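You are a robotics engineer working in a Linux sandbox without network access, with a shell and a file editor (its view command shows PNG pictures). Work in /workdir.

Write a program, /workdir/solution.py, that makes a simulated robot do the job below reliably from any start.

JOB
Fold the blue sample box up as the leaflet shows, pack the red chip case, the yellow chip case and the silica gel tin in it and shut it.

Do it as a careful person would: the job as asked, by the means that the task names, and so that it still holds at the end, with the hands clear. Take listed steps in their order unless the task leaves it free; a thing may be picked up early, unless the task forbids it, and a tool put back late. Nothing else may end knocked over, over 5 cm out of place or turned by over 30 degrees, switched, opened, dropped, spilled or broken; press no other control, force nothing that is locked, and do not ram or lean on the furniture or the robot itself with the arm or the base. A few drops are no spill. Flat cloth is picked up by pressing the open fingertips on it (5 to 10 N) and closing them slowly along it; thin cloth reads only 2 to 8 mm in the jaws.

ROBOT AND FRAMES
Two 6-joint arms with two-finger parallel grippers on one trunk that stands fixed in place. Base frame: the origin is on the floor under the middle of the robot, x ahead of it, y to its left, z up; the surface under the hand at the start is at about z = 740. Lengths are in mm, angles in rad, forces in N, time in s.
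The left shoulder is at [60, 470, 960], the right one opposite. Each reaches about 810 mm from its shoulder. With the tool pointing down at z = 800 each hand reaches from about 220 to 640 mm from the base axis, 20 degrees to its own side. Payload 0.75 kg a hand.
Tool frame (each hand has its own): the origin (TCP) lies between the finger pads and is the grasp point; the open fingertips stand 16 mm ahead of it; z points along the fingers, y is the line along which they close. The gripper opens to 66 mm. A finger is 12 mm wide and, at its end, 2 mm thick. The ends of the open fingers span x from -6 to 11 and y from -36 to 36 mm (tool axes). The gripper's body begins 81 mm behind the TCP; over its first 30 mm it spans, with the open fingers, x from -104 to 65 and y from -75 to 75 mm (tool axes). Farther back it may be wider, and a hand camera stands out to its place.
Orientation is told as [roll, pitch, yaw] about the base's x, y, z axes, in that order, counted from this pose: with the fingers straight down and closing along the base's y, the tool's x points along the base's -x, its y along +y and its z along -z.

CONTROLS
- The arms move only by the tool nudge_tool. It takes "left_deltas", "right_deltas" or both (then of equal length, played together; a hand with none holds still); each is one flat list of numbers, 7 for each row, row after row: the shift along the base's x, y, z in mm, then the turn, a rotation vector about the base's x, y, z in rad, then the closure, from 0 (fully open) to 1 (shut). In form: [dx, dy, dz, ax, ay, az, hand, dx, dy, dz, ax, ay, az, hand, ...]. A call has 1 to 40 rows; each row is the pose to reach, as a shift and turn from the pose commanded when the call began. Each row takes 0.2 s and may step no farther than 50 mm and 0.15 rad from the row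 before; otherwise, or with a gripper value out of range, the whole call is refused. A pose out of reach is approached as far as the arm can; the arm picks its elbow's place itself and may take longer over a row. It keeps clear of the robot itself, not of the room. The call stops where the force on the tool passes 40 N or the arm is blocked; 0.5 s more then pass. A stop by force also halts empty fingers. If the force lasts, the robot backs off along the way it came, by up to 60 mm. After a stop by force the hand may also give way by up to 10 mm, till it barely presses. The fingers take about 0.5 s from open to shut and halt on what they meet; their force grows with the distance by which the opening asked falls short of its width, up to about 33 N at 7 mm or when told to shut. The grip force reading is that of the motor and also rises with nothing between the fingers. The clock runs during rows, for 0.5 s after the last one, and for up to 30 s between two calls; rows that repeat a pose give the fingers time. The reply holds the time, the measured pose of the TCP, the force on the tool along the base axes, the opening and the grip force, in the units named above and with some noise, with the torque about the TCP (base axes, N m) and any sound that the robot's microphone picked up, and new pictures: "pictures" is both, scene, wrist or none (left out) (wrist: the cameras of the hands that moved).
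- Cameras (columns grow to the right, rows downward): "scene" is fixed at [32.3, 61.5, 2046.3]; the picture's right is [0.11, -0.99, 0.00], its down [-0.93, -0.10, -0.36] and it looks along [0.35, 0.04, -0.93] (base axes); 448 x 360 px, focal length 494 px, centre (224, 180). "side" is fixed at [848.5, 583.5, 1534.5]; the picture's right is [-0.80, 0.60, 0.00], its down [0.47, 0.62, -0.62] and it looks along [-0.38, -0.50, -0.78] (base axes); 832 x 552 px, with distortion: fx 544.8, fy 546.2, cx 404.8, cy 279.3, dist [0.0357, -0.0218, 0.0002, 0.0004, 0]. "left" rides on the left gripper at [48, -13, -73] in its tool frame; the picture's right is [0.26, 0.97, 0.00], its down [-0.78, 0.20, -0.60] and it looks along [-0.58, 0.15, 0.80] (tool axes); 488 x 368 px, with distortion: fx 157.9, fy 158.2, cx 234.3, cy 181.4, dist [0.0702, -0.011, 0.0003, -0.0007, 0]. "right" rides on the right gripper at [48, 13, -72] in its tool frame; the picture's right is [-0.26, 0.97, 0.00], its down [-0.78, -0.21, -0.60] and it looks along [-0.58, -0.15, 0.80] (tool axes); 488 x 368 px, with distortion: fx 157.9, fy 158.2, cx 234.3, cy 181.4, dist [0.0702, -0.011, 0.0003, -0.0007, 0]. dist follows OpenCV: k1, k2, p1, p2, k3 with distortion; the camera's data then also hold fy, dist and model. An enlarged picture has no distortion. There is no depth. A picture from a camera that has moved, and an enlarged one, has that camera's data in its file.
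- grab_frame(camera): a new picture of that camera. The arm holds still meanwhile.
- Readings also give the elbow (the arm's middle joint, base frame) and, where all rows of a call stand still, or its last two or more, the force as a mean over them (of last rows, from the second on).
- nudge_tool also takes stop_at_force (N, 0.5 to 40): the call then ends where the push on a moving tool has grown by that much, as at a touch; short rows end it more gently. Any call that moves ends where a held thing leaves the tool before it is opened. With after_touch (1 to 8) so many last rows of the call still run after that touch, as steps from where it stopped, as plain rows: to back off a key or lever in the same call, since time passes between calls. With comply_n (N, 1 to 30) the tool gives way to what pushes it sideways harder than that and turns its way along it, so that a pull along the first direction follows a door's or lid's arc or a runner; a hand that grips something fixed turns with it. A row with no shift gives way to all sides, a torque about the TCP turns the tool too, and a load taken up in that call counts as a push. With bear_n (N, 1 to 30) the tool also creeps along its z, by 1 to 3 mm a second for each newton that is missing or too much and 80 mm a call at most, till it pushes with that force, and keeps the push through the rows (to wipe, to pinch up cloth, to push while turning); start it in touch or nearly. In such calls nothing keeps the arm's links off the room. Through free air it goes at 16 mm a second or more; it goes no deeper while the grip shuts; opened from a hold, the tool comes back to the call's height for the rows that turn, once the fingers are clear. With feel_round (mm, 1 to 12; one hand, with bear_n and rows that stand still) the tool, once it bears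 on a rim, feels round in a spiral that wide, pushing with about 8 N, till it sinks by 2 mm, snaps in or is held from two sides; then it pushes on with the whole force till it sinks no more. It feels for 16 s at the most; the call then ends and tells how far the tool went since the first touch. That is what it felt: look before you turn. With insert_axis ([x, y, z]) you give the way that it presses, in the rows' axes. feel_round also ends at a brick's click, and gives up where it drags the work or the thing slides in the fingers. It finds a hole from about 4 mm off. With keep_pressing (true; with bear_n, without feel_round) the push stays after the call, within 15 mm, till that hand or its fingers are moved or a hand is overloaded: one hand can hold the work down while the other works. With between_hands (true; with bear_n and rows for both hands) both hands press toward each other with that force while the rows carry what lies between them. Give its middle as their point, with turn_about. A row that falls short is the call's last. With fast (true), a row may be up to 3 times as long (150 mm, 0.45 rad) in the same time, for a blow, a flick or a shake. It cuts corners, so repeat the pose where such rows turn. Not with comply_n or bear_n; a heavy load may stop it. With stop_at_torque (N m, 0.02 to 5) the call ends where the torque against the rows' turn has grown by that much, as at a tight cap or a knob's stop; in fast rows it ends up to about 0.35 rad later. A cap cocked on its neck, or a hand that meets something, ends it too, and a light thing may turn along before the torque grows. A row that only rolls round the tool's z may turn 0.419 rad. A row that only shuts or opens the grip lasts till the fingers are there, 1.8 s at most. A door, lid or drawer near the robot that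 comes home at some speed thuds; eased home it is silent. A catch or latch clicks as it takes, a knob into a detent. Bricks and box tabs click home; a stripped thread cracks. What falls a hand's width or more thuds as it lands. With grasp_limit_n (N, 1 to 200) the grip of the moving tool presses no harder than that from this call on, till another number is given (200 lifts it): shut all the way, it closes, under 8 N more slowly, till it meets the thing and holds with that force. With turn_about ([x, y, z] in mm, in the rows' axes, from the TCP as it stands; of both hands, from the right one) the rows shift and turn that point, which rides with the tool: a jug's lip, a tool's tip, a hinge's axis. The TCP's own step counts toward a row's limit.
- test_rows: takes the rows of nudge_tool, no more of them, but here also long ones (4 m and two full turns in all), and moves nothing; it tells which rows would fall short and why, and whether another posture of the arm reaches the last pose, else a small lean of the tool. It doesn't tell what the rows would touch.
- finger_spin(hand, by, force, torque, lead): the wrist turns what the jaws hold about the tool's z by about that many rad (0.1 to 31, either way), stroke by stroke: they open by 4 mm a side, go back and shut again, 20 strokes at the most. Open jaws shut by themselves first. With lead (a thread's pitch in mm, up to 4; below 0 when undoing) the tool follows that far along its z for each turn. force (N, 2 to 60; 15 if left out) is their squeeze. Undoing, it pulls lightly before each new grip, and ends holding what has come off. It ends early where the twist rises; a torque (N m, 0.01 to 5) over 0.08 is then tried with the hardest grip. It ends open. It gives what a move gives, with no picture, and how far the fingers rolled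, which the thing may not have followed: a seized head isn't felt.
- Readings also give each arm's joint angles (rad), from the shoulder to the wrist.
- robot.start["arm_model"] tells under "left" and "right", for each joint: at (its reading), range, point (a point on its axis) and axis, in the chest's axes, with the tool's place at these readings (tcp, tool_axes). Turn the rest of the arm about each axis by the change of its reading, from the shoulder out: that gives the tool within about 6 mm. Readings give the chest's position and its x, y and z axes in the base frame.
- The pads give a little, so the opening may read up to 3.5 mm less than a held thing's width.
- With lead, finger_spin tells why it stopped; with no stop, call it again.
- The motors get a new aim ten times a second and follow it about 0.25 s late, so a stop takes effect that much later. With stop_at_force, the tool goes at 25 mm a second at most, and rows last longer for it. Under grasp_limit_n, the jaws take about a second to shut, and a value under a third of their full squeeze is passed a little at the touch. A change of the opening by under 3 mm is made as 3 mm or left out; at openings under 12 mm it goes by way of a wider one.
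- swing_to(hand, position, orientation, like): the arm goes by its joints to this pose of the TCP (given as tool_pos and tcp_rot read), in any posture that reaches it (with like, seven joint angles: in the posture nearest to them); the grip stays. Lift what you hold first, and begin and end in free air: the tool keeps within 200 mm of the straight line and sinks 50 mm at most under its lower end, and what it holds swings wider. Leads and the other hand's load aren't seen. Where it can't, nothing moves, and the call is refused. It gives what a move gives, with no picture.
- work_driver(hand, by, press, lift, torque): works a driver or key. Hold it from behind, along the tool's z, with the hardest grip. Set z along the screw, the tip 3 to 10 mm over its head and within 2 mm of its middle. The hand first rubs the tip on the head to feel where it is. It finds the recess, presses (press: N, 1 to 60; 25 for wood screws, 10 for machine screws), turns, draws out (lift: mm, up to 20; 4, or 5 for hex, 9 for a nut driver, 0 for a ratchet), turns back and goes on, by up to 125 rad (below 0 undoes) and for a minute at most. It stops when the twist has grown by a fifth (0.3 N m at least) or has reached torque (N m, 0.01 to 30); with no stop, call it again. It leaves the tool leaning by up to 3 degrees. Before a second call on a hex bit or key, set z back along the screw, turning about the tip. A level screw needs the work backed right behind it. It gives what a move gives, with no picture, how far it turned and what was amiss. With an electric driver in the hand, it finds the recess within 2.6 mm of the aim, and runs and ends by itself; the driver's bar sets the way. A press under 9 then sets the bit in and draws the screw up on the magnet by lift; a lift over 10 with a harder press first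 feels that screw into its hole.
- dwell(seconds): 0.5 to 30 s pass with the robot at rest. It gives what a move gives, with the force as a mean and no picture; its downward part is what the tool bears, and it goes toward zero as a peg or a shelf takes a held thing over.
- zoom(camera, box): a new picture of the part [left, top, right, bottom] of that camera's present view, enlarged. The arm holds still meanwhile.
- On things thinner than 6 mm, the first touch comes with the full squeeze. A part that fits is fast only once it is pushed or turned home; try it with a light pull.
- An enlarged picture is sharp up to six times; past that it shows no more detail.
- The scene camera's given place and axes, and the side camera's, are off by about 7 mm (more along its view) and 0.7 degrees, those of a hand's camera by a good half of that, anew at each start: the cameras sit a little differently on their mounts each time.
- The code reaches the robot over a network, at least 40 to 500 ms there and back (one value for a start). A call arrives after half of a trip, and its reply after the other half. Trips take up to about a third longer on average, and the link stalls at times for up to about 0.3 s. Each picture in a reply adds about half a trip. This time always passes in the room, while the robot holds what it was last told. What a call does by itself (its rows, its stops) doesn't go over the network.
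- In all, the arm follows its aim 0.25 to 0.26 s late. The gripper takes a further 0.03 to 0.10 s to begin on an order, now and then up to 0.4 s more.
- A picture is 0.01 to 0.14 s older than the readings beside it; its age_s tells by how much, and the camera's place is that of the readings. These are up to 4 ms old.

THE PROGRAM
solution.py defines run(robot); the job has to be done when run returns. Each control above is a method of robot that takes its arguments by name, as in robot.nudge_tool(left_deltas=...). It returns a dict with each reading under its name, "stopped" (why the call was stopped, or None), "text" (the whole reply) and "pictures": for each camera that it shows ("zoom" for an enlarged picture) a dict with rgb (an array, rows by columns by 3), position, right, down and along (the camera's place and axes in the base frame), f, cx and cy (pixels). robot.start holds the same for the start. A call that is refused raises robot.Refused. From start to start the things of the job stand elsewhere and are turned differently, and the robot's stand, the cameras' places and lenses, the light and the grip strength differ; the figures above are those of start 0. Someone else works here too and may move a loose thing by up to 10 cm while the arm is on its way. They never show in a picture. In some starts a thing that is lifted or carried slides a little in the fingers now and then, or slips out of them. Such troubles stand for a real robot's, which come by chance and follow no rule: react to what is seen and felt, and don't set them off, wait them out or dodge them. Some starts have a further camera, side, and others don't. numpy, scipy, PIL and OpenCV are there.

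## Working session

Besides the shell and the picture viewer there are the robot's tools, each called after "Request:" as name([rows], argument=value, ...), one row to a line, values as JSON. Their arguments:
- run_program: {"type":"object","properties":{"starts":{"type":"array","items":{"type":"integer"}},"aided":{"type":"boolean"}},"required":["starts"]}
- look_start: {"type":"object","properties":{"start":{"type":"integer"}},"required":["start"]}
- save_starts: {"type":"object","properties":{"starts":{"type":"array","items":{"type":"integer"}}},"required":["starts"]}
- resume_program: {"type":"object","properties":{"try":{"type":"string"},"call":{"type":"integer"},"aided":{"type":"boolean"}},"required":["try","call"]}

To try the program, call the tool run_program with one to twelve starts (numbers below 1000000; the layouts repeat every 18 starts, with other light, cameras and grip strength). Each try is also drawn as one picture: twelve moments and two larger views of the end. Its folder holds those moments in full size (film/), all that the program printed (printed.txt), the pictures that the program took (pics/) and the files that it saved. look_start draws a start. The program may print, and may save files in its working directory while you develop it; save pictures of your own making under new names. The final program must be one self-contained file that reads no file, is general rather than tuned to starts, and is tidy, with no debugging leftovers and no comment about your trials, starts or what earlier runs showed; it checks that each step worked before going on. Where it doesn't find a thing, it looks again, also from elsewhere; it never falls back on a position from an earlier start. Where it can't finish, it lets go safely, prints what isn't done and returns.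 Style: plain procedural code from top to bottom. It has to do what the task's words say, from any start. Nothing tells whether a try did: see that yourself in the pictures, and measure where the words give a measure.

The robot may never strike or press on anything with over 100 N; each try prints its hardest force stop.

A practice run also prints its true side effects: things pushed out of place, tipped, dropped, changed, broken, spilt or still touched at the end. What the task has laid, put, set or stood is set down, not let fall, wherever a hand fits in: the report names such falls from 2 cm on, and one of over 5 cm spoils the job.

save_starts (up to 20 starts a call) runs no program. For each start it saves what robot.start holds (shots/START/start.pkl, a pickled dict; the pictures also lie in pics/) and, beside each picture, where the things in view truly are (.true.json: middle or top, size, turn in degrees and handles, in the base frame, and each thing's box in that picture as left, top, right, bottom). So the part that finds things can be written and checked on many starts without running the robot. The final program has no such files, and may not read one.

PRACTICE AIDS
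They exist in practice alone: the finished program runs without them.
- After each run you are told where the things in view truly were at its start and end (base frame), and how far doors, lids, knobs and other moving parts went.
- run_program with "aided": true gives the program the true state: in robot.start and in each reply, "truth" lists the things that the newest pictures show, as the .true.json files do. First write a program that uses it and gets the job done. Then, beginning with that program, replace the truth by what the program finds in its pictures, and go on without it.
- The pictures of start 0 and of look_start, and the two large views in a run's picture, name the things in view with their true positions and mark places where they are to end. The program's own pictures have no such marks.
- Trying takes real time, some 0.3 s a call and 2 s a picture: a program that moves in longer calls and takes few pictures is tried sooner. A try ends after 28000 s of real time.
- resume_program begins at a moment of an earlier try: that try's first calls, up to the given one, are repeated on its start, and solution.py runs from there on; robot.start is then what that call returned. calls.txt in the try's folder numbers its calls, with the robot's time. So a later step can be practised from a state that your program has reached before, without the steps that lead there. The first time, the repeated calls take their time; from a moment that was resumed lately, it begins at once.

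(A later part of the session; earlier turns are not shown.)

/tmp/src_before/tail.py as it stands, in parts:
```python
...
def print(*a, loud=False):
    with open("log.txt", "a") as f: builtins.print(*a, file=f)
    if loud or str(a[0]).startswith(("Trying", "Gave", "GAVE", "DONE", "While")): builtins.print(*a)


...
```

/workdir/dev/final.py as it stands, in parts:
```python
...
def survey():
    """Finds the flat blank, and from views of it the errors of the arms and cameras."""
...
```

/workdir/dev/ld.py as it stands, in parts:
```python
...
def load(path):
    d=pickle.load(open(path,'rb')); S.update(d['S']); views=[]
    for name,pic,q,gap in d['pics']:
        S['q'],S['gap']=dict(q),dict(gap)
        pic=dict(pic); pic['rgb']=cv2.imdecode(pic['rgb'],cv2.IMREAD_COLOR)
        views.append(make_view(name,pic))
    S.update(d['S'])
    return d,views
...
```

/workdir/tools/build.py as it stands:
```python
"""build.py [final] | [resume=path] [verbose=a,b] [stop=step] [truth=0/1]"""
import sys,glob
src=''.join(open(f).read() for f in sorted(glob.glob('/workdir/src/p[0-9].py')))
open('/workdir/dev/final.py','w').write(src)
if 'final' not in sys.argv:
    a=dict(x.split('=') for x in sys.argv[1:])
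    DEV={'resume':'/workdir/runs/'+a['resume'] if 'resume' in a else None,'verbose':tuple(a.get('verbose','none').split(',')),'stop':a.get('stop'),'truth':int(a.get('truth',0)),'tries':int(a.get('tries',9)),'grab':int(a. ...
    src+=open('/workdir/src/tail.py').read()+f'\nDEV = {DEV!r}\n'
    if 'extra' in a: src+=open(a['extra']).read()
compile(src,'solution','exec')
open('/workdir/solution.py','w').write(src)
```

```bash
cd /workdir; cut -c1-170 runs/068_start21/log.txt | head -40; echo; cut -c1-170 runs/068_start29/log.txt | head -80
```

```text
  c3 t6 | l [290,350,224] e[0,0,-1] F[0,0,-1] g66.0 | r [290,-350,224] e[0,0,-1] F[1,1,0] g66.0 | (362,31,-146) 
  c6 t9 | l [-339,128,172] e[3,1,2] F[2,2,-1] g66.0 | r [-342,-173,168] e[-1,0,-2] F[0,-1,-2] g66.0 | (362,31,-146) 
  c7 t12 | l [-335,65,111] e[-4,-2,1] F[0,0,1] g66.0 | r [-330,-113,110] e[1,0,0] F[0,0,-1] g66.0 | (362,31,-146) 
  c8 t17 | l [-361,87,99] e[1,0,-1] F[-2,-2,-1] g66.0 | r [-360,-132,100] e[1,1,0] F[0,0,0] g66.0 | (362,31,-146) 
  c9 t22 | l [-400,99,98] e[1,2,-2] F[2,2,0] g66.0 | r [-400,-143,99] e[1,0,-1] F[1,0,0] g66.0 | (362,31,-146) 
  c10 t27 | l [-342,125,89] e[-1,-2,-1] F[-2,-1,0] g66.0 | r [-342,-173,89] e[-1,0,-1] F[1,-1,0] g66.0 | (362,31,-146) 
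  c11 t30 | l [-312,115,100] e[0,-2,0] F[-1,-2,-1] g66.0 | r [-312,-162,99] e[-1,1,-1] F[-2,2,-1] g66.0 | (362,31,-146) 
  c12 t35 | l [-320,125,90] e[1,-2,0] F[0,-1,-1] g66.0 | r [-321,-173,90] e[0,0,0] F[0,1,0] g66.0 | (362,31,-146) 
  c13 t39 | l [-330,126,80] e[2,-1,0] F[1,0,-2] g66.0 | r [-331,-173,80] e[0,0,0] F[0,1,-1] g66.0 | (362,31,-146) 
  c14 t44 | l [-289,349,225] e[1,-1,0] F[0,0,-1] g66.0 | r [-290,-350,225] e[0,0,0] F[-2,1,0] g66.0 | (362,31,-146) 
  c16 t49 | l [34,-112,223] e[-2,2,-2] F[0,0,0] g66.0 | r [-119,118,224] e[1,0,-1] F[-1,1,0] g66.0 | (362,31,-146) 
  c19 t53 | l [125,-310,229] e[4,0,4] F[1,0,-1] g66.0 | r [-270,271,225] e[0,1,0] F[1,1,1] g66.0 | (362,31,-146) 
  notice red True 0.84 0.60 0.47 0.98 0.67 0.30 0.30 0.99 [ 647.5 -320.    36. ] [647.0, -314.0, 749.0] -55.0 0
  notice yel True 0.41 0.49 0.43 0.75 0.79 0.65 0.50 0.70 [ 472.5 -385.    63. ] [472.0, -381.0, 749.0] 63.0 0
  notice sil True 0.88 0.96 0.96 0.48 0.41 0.94 0.95 0.49 [460.  297.5   0. ] [459.0, 306.0, 748.0] -4.0 0
 survey (363,25,-146)  truth [362.  31.] -146.0
== clear_away_red call 21
== clear_away_yel call 21
== clear_away_sil call 21
== crease_sides call 21
  c22 t85 | r [0,110,6] e[0,0,2] F[-2,1,21] g29.8 | (362,31,-146) 
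  c23 t91 | l [-2,-72,4] e[-2,-3,0] F[-1,-6,15] g66.0 | (362,31,-146) 
  c24 t94 | l [-2,-77,3] e[-2,1,-1] F[-1,8,5] g65.6 | (362,32,-146) 
  c25 t97 | l [-2,-79,3] e[-2,-1,-1] F[-2,10,5] g65.8 | (361,34,-146) 
  c26 t105 | l [3,-78,3] e[3,0,0] F[2,-3,15] g52.4 | (361,34,-146) 
     STOP stopped in row 35 (left hand): the force on the tool passed its limit at 40 N (the readings are from after the stop); the commanded pose is now the measured one
Trying to crease the sides: stopped in row 35 (left hand): the force on the tool passed its limit at 40 N (the readings are from after the stop); the commanded pose is no
  c28 t114 | l [3,-78,3] e[0,0,0] F[0,0,1] g51.7 | (361,34,-146) 
  c29 t115 | r [-219,239,203] e[1,0,0] F[-3,0,-2] g63.9 | (361,34,-146) 
  c30 t119 | l [2,-95,43] e[-1,-1,-2] F[0,3,-1] g65.8 | (360,36,-146) 
  c31 t121 | r [-218,248,246] e[1,0,-1] F[1,0,-1] g63.9 | (360,36,-146) 
 look2 t125 (360,36,-146)  | err 1.2,-5.6,-0.2  cpu1
  c34 t135 | r [-1,112,6] e[-1,2,2] F[-1,0,20] g30.1 | (360,36,-146) 
  c35 t140 | l [0,-73,3] e[0,-5,-1] F[-1,-3,10] g65.6 | (360,36,-146) 
  c36 t144 | l [0,-78,3] e[0,0,-1] F[0,7,5] g65.6 | (359,38,-146) 
  c37 t146 | l [0,-79,3] e[0,-1,-1] F[-1,4,14] g65.5 | (358,39,-146) 
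  c38 t156 | l [1,-78,2] e[1,0,0] F[0,0,12] g51.7 | (358,39,-146) 
  c39 t164 | r [-270,277,224] e[0,0,-1] F[1,0,-1] g66.0 | (358,39,-146) 
  c40 t167 | l [0,-76,21] e[0,-1,-3] F[0,2,-1] g51.7 | (359,37,-146) tilt3 
  c41 t170 | l [1,-77,27] e[1,-2,-3] F[0,0,-1] g51.7 | (383,1,-141) tilt4 

  c3 t6 | l [290,350,224] e[0,0,-1] F[1,0,-1] g66.0 | r [290,-350,224] e[0,0,-1] F[2,0,-1] g66.0 | (468,283,22) 
  c6 t9 | l [415,272,169] e[0,2,-1] F[0,1,-1] g66.0 | r [414,-31,173] e[-1,-1,3] F[-2,-3,-1] g66.0 | (468,283,22) 
  c7 t12 | l [405,210,110] e[0,0,0] F[0,0,-1] g66.0 | r [405,30,113] e[0,0,3] F[-4,-3,-1] g66.0 | (468,283,22) 
  c8 t17 | l [435,229,100] e[0,-1,0] F[3,0,0] g66.0 | r [434,9,99] e[-1,-1,-1] F[2,0,-1] g66.0 | (468,283,22) 
  c9 t22 | l [474,240,99] e[-1,0,-1] F[1,1,0] g66.0 | r [474,0,100] e[-1,0,0] F[0,0,-2] g66.0 | (468,283,22) 
  c10 t26 | l [416,269,89] e[1,-1,-1] F[-1,0,0] g66.0 | r [415,-29,88] e[0,1,-2] F[3,3,0] g66.0 | (468,283,22) 
  c11 t29 | l [387,260,100] e[2,0,0] F[2,-1,0] g66.0 | r [384,-20,98] e[-1,0,-2] F[0,-1,-2] g66.0 | (468,283,22) 
  c12 t34 | l [395,269,89] e[0,-1,-1] F[0,-1,-1] g66.0 | r [394,-31,88] e[-1,-1,-2] F[1,1,-2] g66.0 | (468,283,22) 
  c13 t39 | l [404,270,79] e[-1,0,-1] F[-1,0,-1] g66.0 | r [405,-31,81] e[0,-1,1] F[2,3,0] g66.0 | (468,283,22) 
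  c14 t44 | l [290,350,225] e[0,0,0] F[1,-1,0] g66.0 | r [289,-350,224] e[-1,0,-1] F[1,0,1] g66.0 | (468,283,22) 
  c16 t48 | l [-186,-77,225] e[0,1,0] F[0,2,-1] g66.0 | r [-291,-340,225] e[0,-2,0] F[-2,-2,-1] g66.0 | (468,283,22) 
  c19 t52 | l [-144,131,224] e[1,0,-1] F[0,-1,-1] g66.0 | r [-405,-517,224] e[0,1,-1] F[2,0,-1] g66.0 | (468,283,22) 
  notice red True 0.81 0.54 0.34 0.44 0.44 0.17 0.47 0.81 [375. -80.  84.] [372.0, -82.0, 749.0] -97.0 0
  notice yel True 0.61 0.69 0.91 0.93 0.53 0.61 0.91 0.93 [507.5  22.5  78. ] [503.0, 21.0, 749.0] -103.0 0
  notice sil True 0.42 0.70 0.58 0.47 0.40 0.90 0.84 0.48 [267.5 145.    0. ] [261.0, 147.0, 748.0] 49.0 0
 survey (474,282,22)  truth [468. 283.] 22.0
== clear_away_red call 21
  c22 t80 | r [-232,-308,80] e[0,2,0] F[0,0,0] g66.0 | (468,283,22) 
  notice red True 0.94 [376.6 -85.1  81. ] [372.0, -82.0, 749.0] -97.0 0
  c23 t84 | r [-225,-303,9] e[1,0,2] F[-4,-2,0] g66.0 | (468,283,22) 
  c24 t87 | r [-224,-303,8] e[2,0,1] F[0,0,0] g49.8 | (468,283,22) 
  c25 t94 | r [-156,-541,35] e[0,1,1] F[1,0,-1] g49.8 | (468,283,22) 
  c26 t97 | r [-156,-542,7] e[0,0,2] F[-1,0,0] g49.5 | (468,283,22) 
  c27 t99 | r [-156,-542,8] e[0,0,0] F[1,-1,-1] g59.7 | (468,283,22) 
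  c28 t102 | r [-167,-542,91] e[-1,0,0] F[-2,0,0] g65.7 | (468,283,22) 
  notice red True 0.92 [ 532.3 -279.7   24. ] [526.0, -280.0, 749.0] -157.0 0
 look4 t106 (468,283,22)  | err 5.4,-1.3,-0.1  cpu1
== clear_away_yel call 30
  c31 t111 | l [-103,-228,66] e[-1,1,1] F[0,2,0] g66.0 | (468,283,22) 
  notice yel True 0.87 [503.1  21.8  78. ] [503.0, 21.0, 749.0] -103.0 0
  c32 t114 | l [-66,-252,8] e[0,2,0] F[1,1,0] g66.0 | (468,283,22) 
  c33 t118 | l [-66,-254,8] e[1,0,0] F[1,-2,-1] g49.5 | (468,283,22) 
  c34 t125 | l [213,-109,34] e[-1,1,0] F[-1,2,-1] g49.5 | (468,283,22) 
  c35 t127 | l [215,-112,10] e[1,-1,3] F[0,0,2] g49.5 | (468,283,22) 
  c36 t129 | l [216,-112,12] e[1,-1,1] F[4,-4,-2] g59.7 | (468,283,22) 
  c37 t132 | l [186,-88,83] e[1,-1,2] F[0,-1,0] g65.7 | (468,283,22) 
  notice yel True 0.91 [714.6 259.   72. ] [711.0, 258.0, 749.0] -108.0 0
 look7 t137 (468,283,22)  | err 5.5,-1.3,-0.1  cpu1
== clear_away_sil call 39
  c40 t142 | r [-247,-96,67] e[0,-1,2] F[-2,-2,0] g65.7 | (468,283,22) 
  notice sil True 0.88 [265.2 148.1   0. ] [261.0, 147.0, 748.0] 49.0 0
  c41 t145 | r [-241,-42,9] e[1,1,2] F[1,1,-1] g65.7 | (468,283,22) 
  c42 t149 | r [-242,-43,9] e[0,0,2] F[-1,-2,1] g43.9 | (468,283,22) 
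  c44 t160 | r [-114,-633,36] e[1,-1,2] F[0,0,0] g43.9 | (468,283,22) 
  c45 t163 | r [-116,-630,6] e[-1,2,-1] F[0,1,2] g43.9 | (468,283,22) 
  c46 t165 | r [-116,-630,7] e[0,0,0] F[0,0,-1] g54.8 | (468,283,22) 
  c47 t168 | r [-150,-646,77] e[1,-2,0] F[3,0,0] g66.0 | (468,283,22) 
  notice sil True 0.90 [ 594.9 -350.8    0. ] [592.0, -351.0, 748.0] -14.0 0
 look10 t172 (468,283,22)  | err 5.5,-1.3,-0.1  cpu1
== crease_sides call 49
  c50 t180 | r [-103,-113,10] e[2,2,6] F[2,1,19] g30.0 | (468,283,22) 
  c51 t186 | l [1,-87,7] e[1,1,1] F[-3,3,13] g65.3 | (468,283,22) 
  c52 t191 | l [0,-79,5] e[0,0,1] F[0,-5,8] g66.0 | (465,284,23) 
  c53 t193 | l [0,-78,5] e[0,1,1] F[0,-5,10] g64.4 | (465,284,23) 
  c54 t206 | l [2,-79,5] e[2,1,2] F[2,-1,12] g59.7 | (465,284,23) 
  c55 t210 | l [2,-77,108] e[-1,1,-2] F[-3,1,-2] g40.3 | (466,284,23) 
  c56 t214 | l [1,-89,6] e[1,1,1] F[-1,4,10] g65.3 | (466,284,23) 
  c57 t219 | l [0,-78,5] e[0,1,1] F[1,-5,5] g65.3 | (465,285,23) 
  c58 t226 | l [2,-79,5] e[2,0,2] F[-3,3,14] g60.1 | (465,285,23) 
  c59 t230 | l [3,-78,107] e[0,1,-3] F[0,-2,-1] g40.3 | (466,285,23) 
  c60 t235 | l [0,-84,6] e[0,2,1] F[-1,1,12] g65.3 | (467,284,23) 
  c61 t238 | l [0,-78,5] e[0,1,1] F[-2,-4,7] g65.7 | (466,285,23) 
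  c62 t251 | l [2,-79,5] e[2,0,2] F[0,1,10] g58.1 | (466,285,23) 
  c63 t254 | l [1,-78,109] e[-1,1,-1] F[0,0,-1] g39.6 | (467,285,22) 
Trying to crease the sides: the fingertips missed the slots.
  c64 t257 | l [1,-76,31] e[0,2,1] F[0,0,0] g39.6 | (467,285,22) 
  c65 t260 | r [-101,-113,16] e[2,2,5] F[0,0,0] g30.0 | (467,285,22) 
  c66 t262 | l [2,-53,71] e[1,1,1] F[0,-2,0] g63.7 | (467,285,22) 
  c67 t265 | r [-116,-146,41] e[0,-2,-3] F[1,1,-1] g54.1 | (467,285,22) 
 look11 t270 (467,285,22)  | err 5.1,-1.5,0.5  cpu1
  c70 t279 | r [-101,-114,10] e[4,1,6] F[3,1,19] g30.0 | (467,285,22) 
  c71 t285 | l [-1,-87,6] e[-1,1,1] F[-4,6,13] g63.4 | (467,285,22) 
  c72 t289 | l [-1,-80,5] e[-1,-1,1] F[1,-5,5] g65.7 | (465,285,23) 
  c73 t291 | l [-2,-80,5] e[-2,-1,1] F[-2,-9,11] g64.7 | (465,285,23) 
  c74 t294 | l [-2,-79,5] e[-2,0,1] F[-4,-6,13] g64.4 | (464,286,23) 
  c75 t296 | l [-1,-77,5] e[-1,2,1] F[-3,-8,11] g65.3 | (463,287,24) 
  c76 t309 | l [1,-78,5] e[1,1,2] F[-1,2,11] g58.1 | (463,287,24) 
  c77 t313 | l [1,-76,109] e[0,2,-1] F[-1,1,-2] g39.6 | (462,287,24) 
  c78 t318 | l [0,-88,6] e[0,2,1] F[-4,7,12] g66.0 | (463,287,24) 
  c79 t322 | l [0,-78,5] e[0,1,1] F[-2,0,11] g65.3 | (463,287,24) 
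```

```bash
cd /workdir; grep -A14 -E '^# (26|27|38|39) ' runs/068_start21/texts.txt | grep -vE 'chest|elbow|^--' | cut -c1-170 | head -60; grep -E '^CALL (26|27|38|39) ' runs/068_start21/texts.txt; cut -c1-170 runs/068_start29/log.txt | sed -n 81,135p
```

```text
# 26 time: 104.9
left_tool_pos: [317.4, 99.5, 758.3]
left_tcp_rot: [0.006, -0.337, -0.998]
left_ft_force: [-0.2, 3.4, 15.0]
left_ft_torque: [0.35, -0.5, 0.2]
left_finger_gap: 52.4
left_grip_force: 13.0
left_joint angles: [0.96, 0.539, 0.0, 1.96, 0.023, 0.307, -0.059]
right_tool_pos: [434.3, -69.2, 762.8]
right_tcp_rot: [0.002, 0.655, -1.017]
right_ft_force: [-1.7, -1.8, 20.8]
right_ft_torque: [0.15, 0.02, 0.01]
right_finger_gap: 29.8
right_grip_force: 0.1
# 27 time: 112.5
left_tool_pos: [316.9, 99.1, 758.5]
left_tcp_rot: [0.004, -0.339, -1.0]
left_ft_force: [0.4, -0.1, 0.6]
left_ft_torque: [0.01, -0.04, 0.01]
left_finger_gap: 51.7
left_grip_force: 12.4
left_joint angles: [0.962, 0.538, 0.0, 1.96, 0.03, 0.307, -0.066]
right_tool_pos: [317.0, -289.1, 962.4]
right_tcp_rot: [0.229, -0.087, 0.794]
right_ft_force: [-2.9, -0.7, -0.7]
right_ft_torque: [-0.03, -0.04, 0.01]
right_finger_gap: 63.9
right_grip_force: 0.0
# 38 time: 155.6
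left_tool_pos: [314.4, 103.7, 758.2]
left_tcp_rot: [0.009, -0.326, -1.0]
left_ft_force: [0.4, 0.1, 12.3]
left_ft_torque: [0.35, -0.31, 0.1]
left_finger_gap: 51.7
left_grip_force: 12.7
left_joint angles: [0.962, 0.531, 0.0, 1.972, 0.012, 0.312, -0.049]
right_tool_pos: [432.4, -66.3, 763.0]
right_tcp_rot: [0.0, 0.653, -1.019]
right_ft_force: [0.3, 0.6, 18.8]
right_ft_torque: [0.12, -0.01, 0.01]
right_finger_gap: 29.9
right_grip_force: 0.1
# 39 time: 164.1
left_tool_pos: [314.2, 103.7, 758.3]
left_tcp_rot: [0.009, -0.327, -1.002]
left_ft_force: [0.0, -1.1, 11.8]
left_ft_torque: [0.15, -0.13, -0.01]
left_finger_gap: 51.7
left_grip_force: 12.9
left_joint angles: [0.962, 0.531, 0.0, 1.974, 0.014, 0.311, -0.051]
right_tool_pos: [289.9, -340.1, 982.7]
right_tcp_rot: [0.031, -0.178, 1.191]
right_ft_force: [0.9, 0.4, -1.2]
right_ft_torque: [0.04, -0.08, -0.01]
right_finger_gap: 66.0
right_grip_force: 0.1
CALL 26 nudge_tool {'grasp_limit_n': 14, 'left_deltas': (12, [3.61, -5.52, 3.43, -0.02, -0.01, -0.01, 0.39])}
CALL 27 nudge_tool {'right_deltas': (38, [-139.78, -261.44, 240.47, 0.14, -0.99, 2.06, 0.0])}
CALL 38 nudge_tool {'grasp_limit_n': 14, 'left_deltas': (12, [3.79, -6.02, 3.44, -0.02, -0.01, -0.0, 0.39])}
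CALL 39 nudge_tool {'right_deltas': (38, [-137.62, -266.55, 240.59, 0.14, -0.99, 2.06, 0.0])}
  c80 t330 | l [2,-78,5] e[2,1,2] F[-1,2,14] g60.1 | (463,287,24) 
  c81 t333 | l [4,-77,109] e[2,1,-1] F[1,-1,0] g41.2 | (464,287,24) 
  c82 t338 | l [-1,-84,6] e[-1,2,1] F[-3,3,12] g66.0 | (464,287,24) 
  c83 t341 | l [-2,-80,6] e[-2,-1,2] F[-3,-2,11] g65.3 | (464,287,24) 
  c84 t344 | l [-2,-79,6] e[-2,0,2] F[-5,-2,15] g64.4 | (464,287,24) 
  c85 t347 | l [0,-79,6] e[0,0,2] F[-1,-8,12] g64.7 | (464,287,24) 
  c86 t349 | l [2,-77,6] e[2,2,2] F[-2,-9,13] g66.0 | (463,287,24) 
  c87 t352 | l [1,-78,5] e[1,0,2] F[-3,2,15] g55.1 | (464,287,24) 
  c88 t360 | r [-412,-517,226] e[-1,-2,1] F[0,0,0] g66.0 | (465,288,23) 
  c90 t370 | l [-198,-306,12] e[-1,-2,1] F[0,-2,-1] g51.5 | (411,8,-5) tilt3 
  c91 t374 | l [1,-83,56] e[1,-1,2] F[4,-4,-1] g61.7 | (410,9,-5) 
  c92 t378 | l [-145,330,228] e[1,-2,3] F[2,-1,1] g64.7 | r [-96,-366,224] e[1,0,-1] F[1,0,-1] g66.0 | (410,9,-5) 
  c95 t382 | l [-47,213,165] e[-1,4,-5] F[-1,2,-1] g64.7 | r [-25,-91,171] e[0,0,1] F[-1,-2,-1] g66.0 | (410,9,-5) 
  c96 t384 | l [-52,146,110] e[0,-2,0] F[1,-1,-1] g64.7 | r [-39,-31,111] e[0,0,1] F[0,-1,0] g66.0 | (410,9,-5) 
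  c97 t388 | l [-24,168,101] e[0,-2,1] F[-2,1,-1] g64.7 | r [-9,-50,100] e[-1,-1,0] F[-1,-1,-1] g66.0 | (410,9,-5) 
  c98 t393 | l [14,183,101] e[-2,0,1] F[-2,2,0] g64.7 | r [34,-56,101] e[1,1,1] F[0,0,0] g66.0 | (410,9,-5) 
  c99 t398 | l [-46,207,92] e[0,-2,2] F[1,-1,0] g64.7 | r [-25,-91,89] e[0,0,-1] F[2,2,-1] g66.0 | (410,9,-5) 
  c100 t401 | l [-75,193,102] e[1,-3,2] F[2,-2,-1] g64.7 | r [-56,-82,100] e[0,1,0] F[0,1,0] g66.0 | (410,9,-5) 
  c101 t406 | l [-67,207,91] e[-1,0,1] F[0,0,0] g64.7 | r [-45,-92,89] e[0,0,-1] F[1,-1,0] g66.0 | (410,9,-5) 
  c102 t410 | l [-58,210,80] e[-2,2,0] F[-2,2,0] g64.7 | r [-34,-92,80] e[1,0,0] F[0,2,0] g66.0 | (410,9,-5) 
  c103 t415 | l [-142,332,224] e[3,0,-1] F[0,0,-1] g64.7 | r [-96,-367,225] e[1,-1,0] F[1,1,0] g66.0 | (410,9,-5) 
  c106 t428 | l [-2,109,7] e[-2,-1,3] F[-1,0,21] g29.7 | (412,7,-4) 
  c107 t434 | r [0,-70,7] e[0,-1,2] F[-2,-4,10] g65.7 | (412,7,-4) 
  c108 t438 | r [-1,-77,6] e[-1,1,2] F[-3,4,7] g65.7 | (412,7,-5) 
  c109 t440 | r [1,-78,6] e[1,0,2] F[0,6,8] g65.3 | (412,7,-4) 
  c110 t443 | r [1,-78,6] e[1,0,2] F[-1,9,10] g65.3 | (412,7,-4) 
  c111 t445 | r [1,-78,6] e[1,0,2] F[0,14,7] g65.0 | (412,6,-5) 
  c112 t453 | r [0,-77,5] e[0,0,2] F[0,0,15] g57.8 | (412,7,-4) 
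  c113 t457 | r [1,-77,107] e[0,0,-3] F[2,1,-2] g39.9 | (409,5,-6) 
  c114 t461 | r [1,-68,8] e[1,-1,2] F[-3,-3,13] g65.3 | (409,5,-6) 
  c115 t466 | r [0,-79,6] e[0,-1,2] F[-4,0,11] g66.0 | (409,5,-6) 
  c116 t473 | r [2,-79,6] e[2,0,3] F[-1,-2,15] g59.1 | (409,5,-6) 
  c117 t477 | r [5,-80,109] e[3,-1,-1] F[2,2,0] g40.3 | (408,4,-6) tilt1 
  c118 t482 | r [0,-72,7] e[0,-1,2] F[-2,-4,11] g66.0 | (408,4,-6) 
  c119 t485 | r [-2,-77,7] e[-2,1,3] F[-4,0,12] g65.3 | (408,4,-6) 
  c120 t488 | r [-1,-78,6] e[-1,0,2] F[-5,0,17] g64.7 | (408,4,-6) 
  c121 t490 | r [1,-78,7] e[1,0,3] F[-4,7,14] g64.4 | (408,4,-6) 
  c122 t493 | r [1,-79,7] e[1,-1,3] F[-2,9,11] g64.7 | (408,4,-6) 
  c123 t501 | r [-3,-77,6] e[-3,1,3] F[-4,-7,19] g49.5 | (409,4,-6) 
  c125 t511 | l [-151,331,225] e[-1,-1,0] F[2,-1,0] g65.7 | (410,6,-6) 
  c126 t514 | r [0,-77,23] e[0,-2,-2] F[1,0,-1] g40.9 | (417,8,-7) 
  c127 t517 | r [0,-76,29] e[0,0,-1] F[0,-1,-1] g40.9 | (417,8,-7) 
Trying to crease the sides: the blank slipped out of the fingers.
  c128 t518 | l [-295,201,225] e[0,0,0] F[2,2,0] g65.7 | (417,8,-7) 
  c129 t519 | r [0,-76,29] e[0,0,0] F[-1,0,0] g40.9 | (417,8,-7) 
  c130 t521 | l [-302,202,269] e[-1,-1,0] F[0,0,-1] g65.7 | (417,8,-7) 
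  c131 t524 | r [6,-97,66] e[1,0,-2] F[0,1,0] g64.7 | (417,8,-7) 
 look12 t528 (417,8,-7)  | err 2.4,-2.4,0.5 s-:+13  cpu2
  c136 t541 | l [-1,109,7] e[-1,-1,3] F[-1,2,21] g30.7 | (419,6,-6) 
  c137 t547 | r [0,-70,7] e[0,0,2] F[-2,-3,12] g64.4 | (419,6,-6) 
  c138 t551 | r [-1,-77,6] e[-1,1,2] F[2,5,6] g65.3 | (419,6,-6) 
  c139 t554 | r [0,-77,6] e[0,1,2] F[1,9,10] g65.3 | (419,6,-6) 
  c140 t556 | r [0,-78,6] e[0,0,2] F[-1,8,10] g65.0 | (419,6,-6) 
  c141 t558 | r [1,-78,6] e[1,0,2] F[0,13,8] g65.0 | (419,5,-6) 
  c142 t566 | r [1,-77,6] e[1,0,3] F[1,-1,15] g55.4 | (419,5,-6) 
```

```bash
cd /workdir; cat dev/ld.py; python3 - <<'E'
import sys; sys.path.insert(0,'dev')
import pickle,numpy as np,cv2,glob
f=glob.glob('runs/068_start29/look_*survey.pkl')[0]; d=pickle.load(open(f,'rb')); b=d['S']['bare']
im=np.dstack([np.clip(b*3,0,255),(b>35)*120,(b>0)*60]).astype(np.uint8)
for x,y in [(493,-442),(522,-281),(584,-341)]: cv2.circle(im,(int((y+650)/2.5),int((x-190)/2.5)),9,(255,255,255),1)
cv2.line(im,(int((-30+650)/2.5),0),(int((-560+650)/2.5),int((650-190)/2.5)),(0,255,255),1)
cv2.imwrite('view/o.png',cv2.resize(im[::-1,::-1],None,fx=2,fy=2))
E
```

```text
"""loads dumps"""
import sys,pickle,glob; sys.path.insert(0,'/workdir/dev')
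import final as P
from final import *
np.set_printoptions(suppress=True,precision=1,linewidth=200)
def load(path):
    d=pickle.load(open(path,'rb')); S.update(d['S']); views=[]
    for name,pic,q,gap in d['pics']:
        S['q'],S['gap']=dict(q),dict(gap)
        pic=dict(pic); pic['rgb']=cv2.imdecode(pic['rgb'],cv2.IMREAD_COLOR)
        views.append(make_view(name,pic))
    S.update(d['S'])
    return d,views
def save(path,img): cv2.imwrite(path,np.clip(img,0,255).astype(np.uint8)[...,::-1])
def grid(imgs,cols):
    h=max(i.shape[0] for i in imgs); w=max(i.shape[1] for i in imgs)
    out=np.zeros((h*-(-len(imgs)//cols),w*cols,3),np.float32)
    for k,i in enumerate(imgs): out[k//cols*h:k//cols*h+i.shape[0],k%cols*w:k%cols*w+i.shape[1]]=i if i.ndim==3 else i[...,None]
    return out
```

View /workdir/view/o.png

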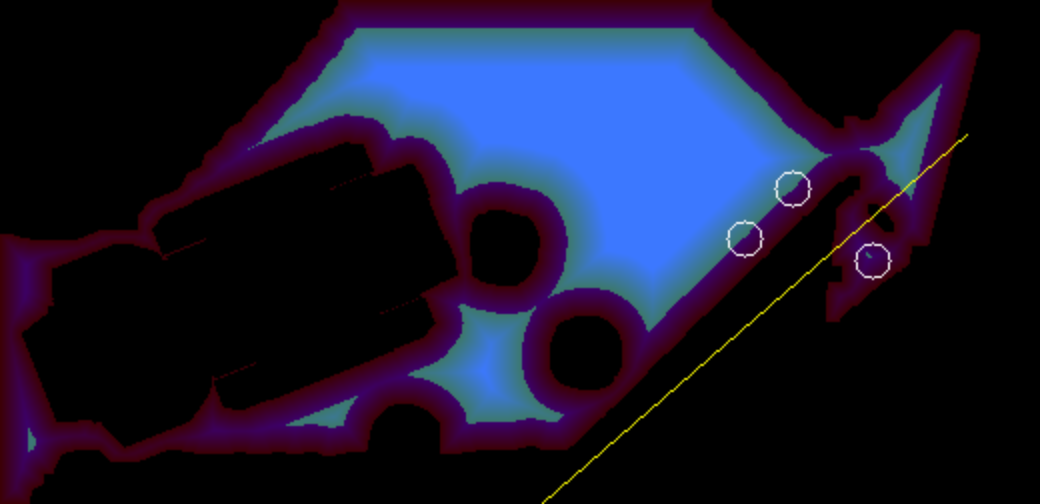

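```bash
cd /workdir; cat > solution.py <<'E'
def run(robot):
    f=open('log.txt','w')
    def log(t,r): print(t,r['time'],r['left_tool_pos'],r['left_tcp_rot'],r['left_ft_force'],r['left_ft_torque'],r['left_finger_gap'],r['left_grip_force'],r['stopped'] and r['stopped'][:70],file=f,flush=True)
    for i in range(8): log('a',robot.nudge_tool(right_deltas=[0,0,8,0,0,0,0.545]))
    for i in range(6): log('b',robot.nudge_tool(right_deltas=sum([[0,-3*(k%2),0,0,0,0,0.545] for k in range(1,15)],[])))
    log('dw',robot.dwell(seconds=3))
    for i in range(4): log('c',robot.nudge_tool(right_deltas=[0,0,2,0,0,0,0.545]))
E
```

```text
(no output)
```

Request:
resume_program(try="067_start21", call=26)

```text
start 21: the program ran to its end; ended at 131 s after 19 calls; force stops 1, the hardest at 40 N; side effects: flat box is still touched; picture: runs/069_start21/film.png
truly, at the start (base frame, mm): blue sample box middle [362.0, 31.0, 741.0], turned -146.0 degrees; red chip case middle [647.0, -314.0, 749.0], turned -55.0 degrees; blue sample box inside top [363.0, 29.0, 743.0], turned -146.0 degrees; yellow chip case middle [472.0, -381.0, 749.0], turned 63.0 degrees; silica gel tin middle [459.0, 306.0, 748.0], turned -4.0 degrees; blue sample box right lid wing middle [406.0, -208.0, 741.0], turned to 0.0 degrees (shut 90.0, open 0.0); blue sample box lid flap middle [542.0, -236.0, 741.0], turned to 0.0 degrees (shut 90.0, open 0.0); blue sample box front wall middle [299.0, 124.0, 741.0], turned to -0.0 degrees (shut 90.0, open 0.0); blue sample box lid middle [485.0, -151.0, 741.0], turned to 0.0 degrees (shut 90.0, open 0.0); blue sample box wall top middle [283.0, 148.0, 741.0], turned to -0.0 degrees (shut 90.0, open 0.0); blue sample box left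 side middle [450.0, 91.0, 741.0], turned to -0.0 degrees (shut 90.0, open 0.0); blue sample box left front ear middle [387.0, 184.0, 741.0], turned to -0.0 degrees (shut 90.0, open 0.0); blue sample box inner wall middle [267.0, 171.0, 741.0], turned to -0.0 degrees (shut 90.0, open 0.0); blue sample box right side middle [273.0, -29.0, 741.0], turned to -0.0 degrees (shut 90.0, open 0.0); blue sample box right front ear middle [210.0, 64.0, 741.0], turned to -0.0 degrees (shut 90.0, open 0.0); blue sample box right back ear middle [336.0, -122.0, 741.0], turned to 0.0 degrees (shut 90.0, open 0.0)
truly, at the end (base frame, mm): blue sample box middle [362.0, 35.0, 742.0], turned -146.0 degrees; red chip case middle [647.0, -314.0, 749.0], turned -55.0 degrees; blue sample box inside top [363.0, 34.0, 743.0], turned -146.0 degrees; yellow chip case middle [472.0, -381.0, 749.0], turned 63.0 degrees; silica gel tin middle [459.0, 306.0, 748.0], turned -4.0 degrees; blue sample box front wall middle [299.0, 129.0, 742.0], turned to 0.0 degrees (shut 90.0, open 0.0); blue sample box wall top middle [283.0, 153.0, 742.0], turned to -0.0 degrees (shut 90.0, open 0.0); blue sample box back wall middle [424.0, -58.0, 741.0], turned to -0.0 degrees (shut 90.0, open 0.0); blue sample box inner wall middle [267.0, 176.0, 742.0], turned to -0.0 degrees (shut 90.0, open 0.0); blue sample box left front ear middle [388.0, 188.0, 742.0], turned to 0.0 degrees (shut 90.0, open 0.0); blue sample box right front ear middle [210.0, 69.0, 742.0], turned to 0.0 degrees (shut 90.0, open 0.0); blue sample box lid middle [484.0, -147.0, 741.0], turned to 0.0 degrees (shut 90.0, open 0.0); blue sample box right back ear middle [335.0, -117.0, 742.0], turned to 0.0 degrees (shut 90.0, open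 0.0); blue sample box left back ear middle [513.0, 2.0, 742.0], turned to 0.0 degrees (shut 90.0, open 0.0); blue sample box left side middle [451.0, 95.0, 742.0], turned to 0.0 degrees (shut 90.0, open 0.0); blue sample box right side middle [273.0, -24.0, 742.0], turned to 0.0 degrees (shut 90.0, open 0.0)
truly, parts that move: blue sample box right lid wing turns from 90 (shut) to 0 (open) degrees: 0 at the start, 0 to 0 on the way, 0 at the end; blue sample box lid flap turns from 90 (shut) to 0 (open) degrees: 0 at the start, 0 to 0 on the way, -0 at the end; blue sample box front wall turns from 90 (shut) to 0 (open) degrees: -0 at the start, -0 to -0 on the way, 0 at the end; blue sample box lid turns from 90 (shut) to 0 (open) degrees: 0 at the start, 0 to 0.1 on the way, 0 at the end; blue sample box wall top turns from 90 (shut) to 0 (open) degrees: -0 at the start, -0 to -0 on the way, -0 at the end; blue sample box left side turns from 90 (shut) to 0 (open) degrees: -0 at the start, -0 to -0 on the way, 0 at the end; blue sample box left front ear turns from 90 (shut) to 0 (open) degrees: -0 at the start, -0 to -0 on the way, 0 at the end; blue sample box inner wall turns from 90 (shut) to 0 (open) degrees: -0 at the start, -0 to -0 on the way, -0 at the end
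```

```bash
cd /workdir; cat runs/069_start21/log.txt; python3 tools/build.py final
```

```text
a 96.6 [317.7, 100.4, 758.5] [-0.002, -0.327, -0.993] [-2.1, 1.5, 4.4] [0.07, -0.14, 0.09] 51.7 11.7 stopped in row 1 (left hand): the force on the tool passed its limit a
a 97.5 [317.7, 100.3, 758.6] [-0.002, -0.327, -0.993] [-0.5, 1.3, 2.3] [0.07, -0.08, 0.02] 51.7 12.4 None
a 98.4 [317.8, 100.3, 758.6] [-0.002, -0.327, -0.993] [-1.0, 1.1, 0.3] [-0.01, -0.06, 0.04] 51.7 12.9 None
a 99.4 [317.8, 100.2, 758.6] [-0.002, -0.327, -0.993] [-1.5, 0.2, 0.8] [0.02, -0.05, 0.03] 51.7 11.9 None
a 100.3 [317.8, 100.2, 758.6] [-0.002, -0.327, -0.993] [-1.1, -0.1, 1.4] [0.0, -0.08, 0.03] 51.7 11.9 None
a 101.2 [317.9, 100.2, 758.6] [-0.002, -0.327, -0.993] [-0.6, 1.2, -0.3] [0.02, 0.0, -0.03] 51.7 12.8 None
a 102.1 [317.9, 100.2, 758.6] [-0.002, -0.327, -0.993] [-0.1, -0.6, -0.1] [0.08, -0.01, 0.02] 51.7 12.2 None
a 103.0 [317.9, 100.2, 758.6] [-0.002, -0.327, -0.993] [0.3, -0.4, 1.5] [0.09, 0.0, 0.0] 51.7 12.6 None
b 106.5 [317.9, 100.2, 758.6] [-0.002, -0.327, -0.993] [1.1, 0.4, 1.2] [0.06, 0.02, 0.04] 51.7 12.3 None
b 110.0 [317.9, 100.3, 758.6] [-0.002, -0.327, -0.993] [0.5, 0.2, 1.0] [0.08, 0.02, -0.01] 51.7 12.6 None
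b 113.5 [317.8, 100.3, 758.6] [-0.002, -0.327, -0.993] [-0.2, 0.5, 1.5] [0.08, -0.02, 0.02] 51.7 12.2 None
b 117.0 [317.8, 100.3, 758.6] [-0.002, -0.327, -0.993] [-0.6, -0.9, 1.5] [0.02, -0.01, 0.03] 51.7 12.4 None
b 120.4 [317.8, 100.3, 758.6] [-0.002, -0.327, -0.993] [-0.3, 0.0, 0.5] [0.02, -0.05, 0.02] 51.7 12.9 None
b 123.9 [317.8, 100.4, 758.6] [-0.002, -0.327, -0.993] [0.4, 0.1, 0.3] [0.02, 0.0, -0.02] 51.7 12.2 None
dw 127.6 [317.8, 100.4, 758.6] [-0.002, -0.328, -0.993] [0.0, 0.1, 0.4] [0.03, -0.02, -0.01] 51.7 12.1 None
c 128.5 [317.8, 100.4, 758.6] [-0.002, -0.328, -0.993] [-0.5, -0.6, 0.8] [0.01, 0.03, 0.0] 51.7 12.6 None
c 129.3 [317.8, 100.4, 758.6] [-0.002, -0.328, -0.993] [0.0, -0.3, 0.5] [0.03, -0.01, 0.04] 51.7 12.6 None
c 130.2 [317.8, 100.4, 758.6] [-0.002, -0.328, -0.993] [-0.5, 0.6, 1.0] [0.03, 0.0, -0.01] 51.7 12.3 None
c 131.1 [317.8, 100.4, 758.6] [-0.002, -0.328, -0.993] [0.3, -0.8, 0.5] [0.02, 0.02, 0.01] 51.7 12.6 None
```

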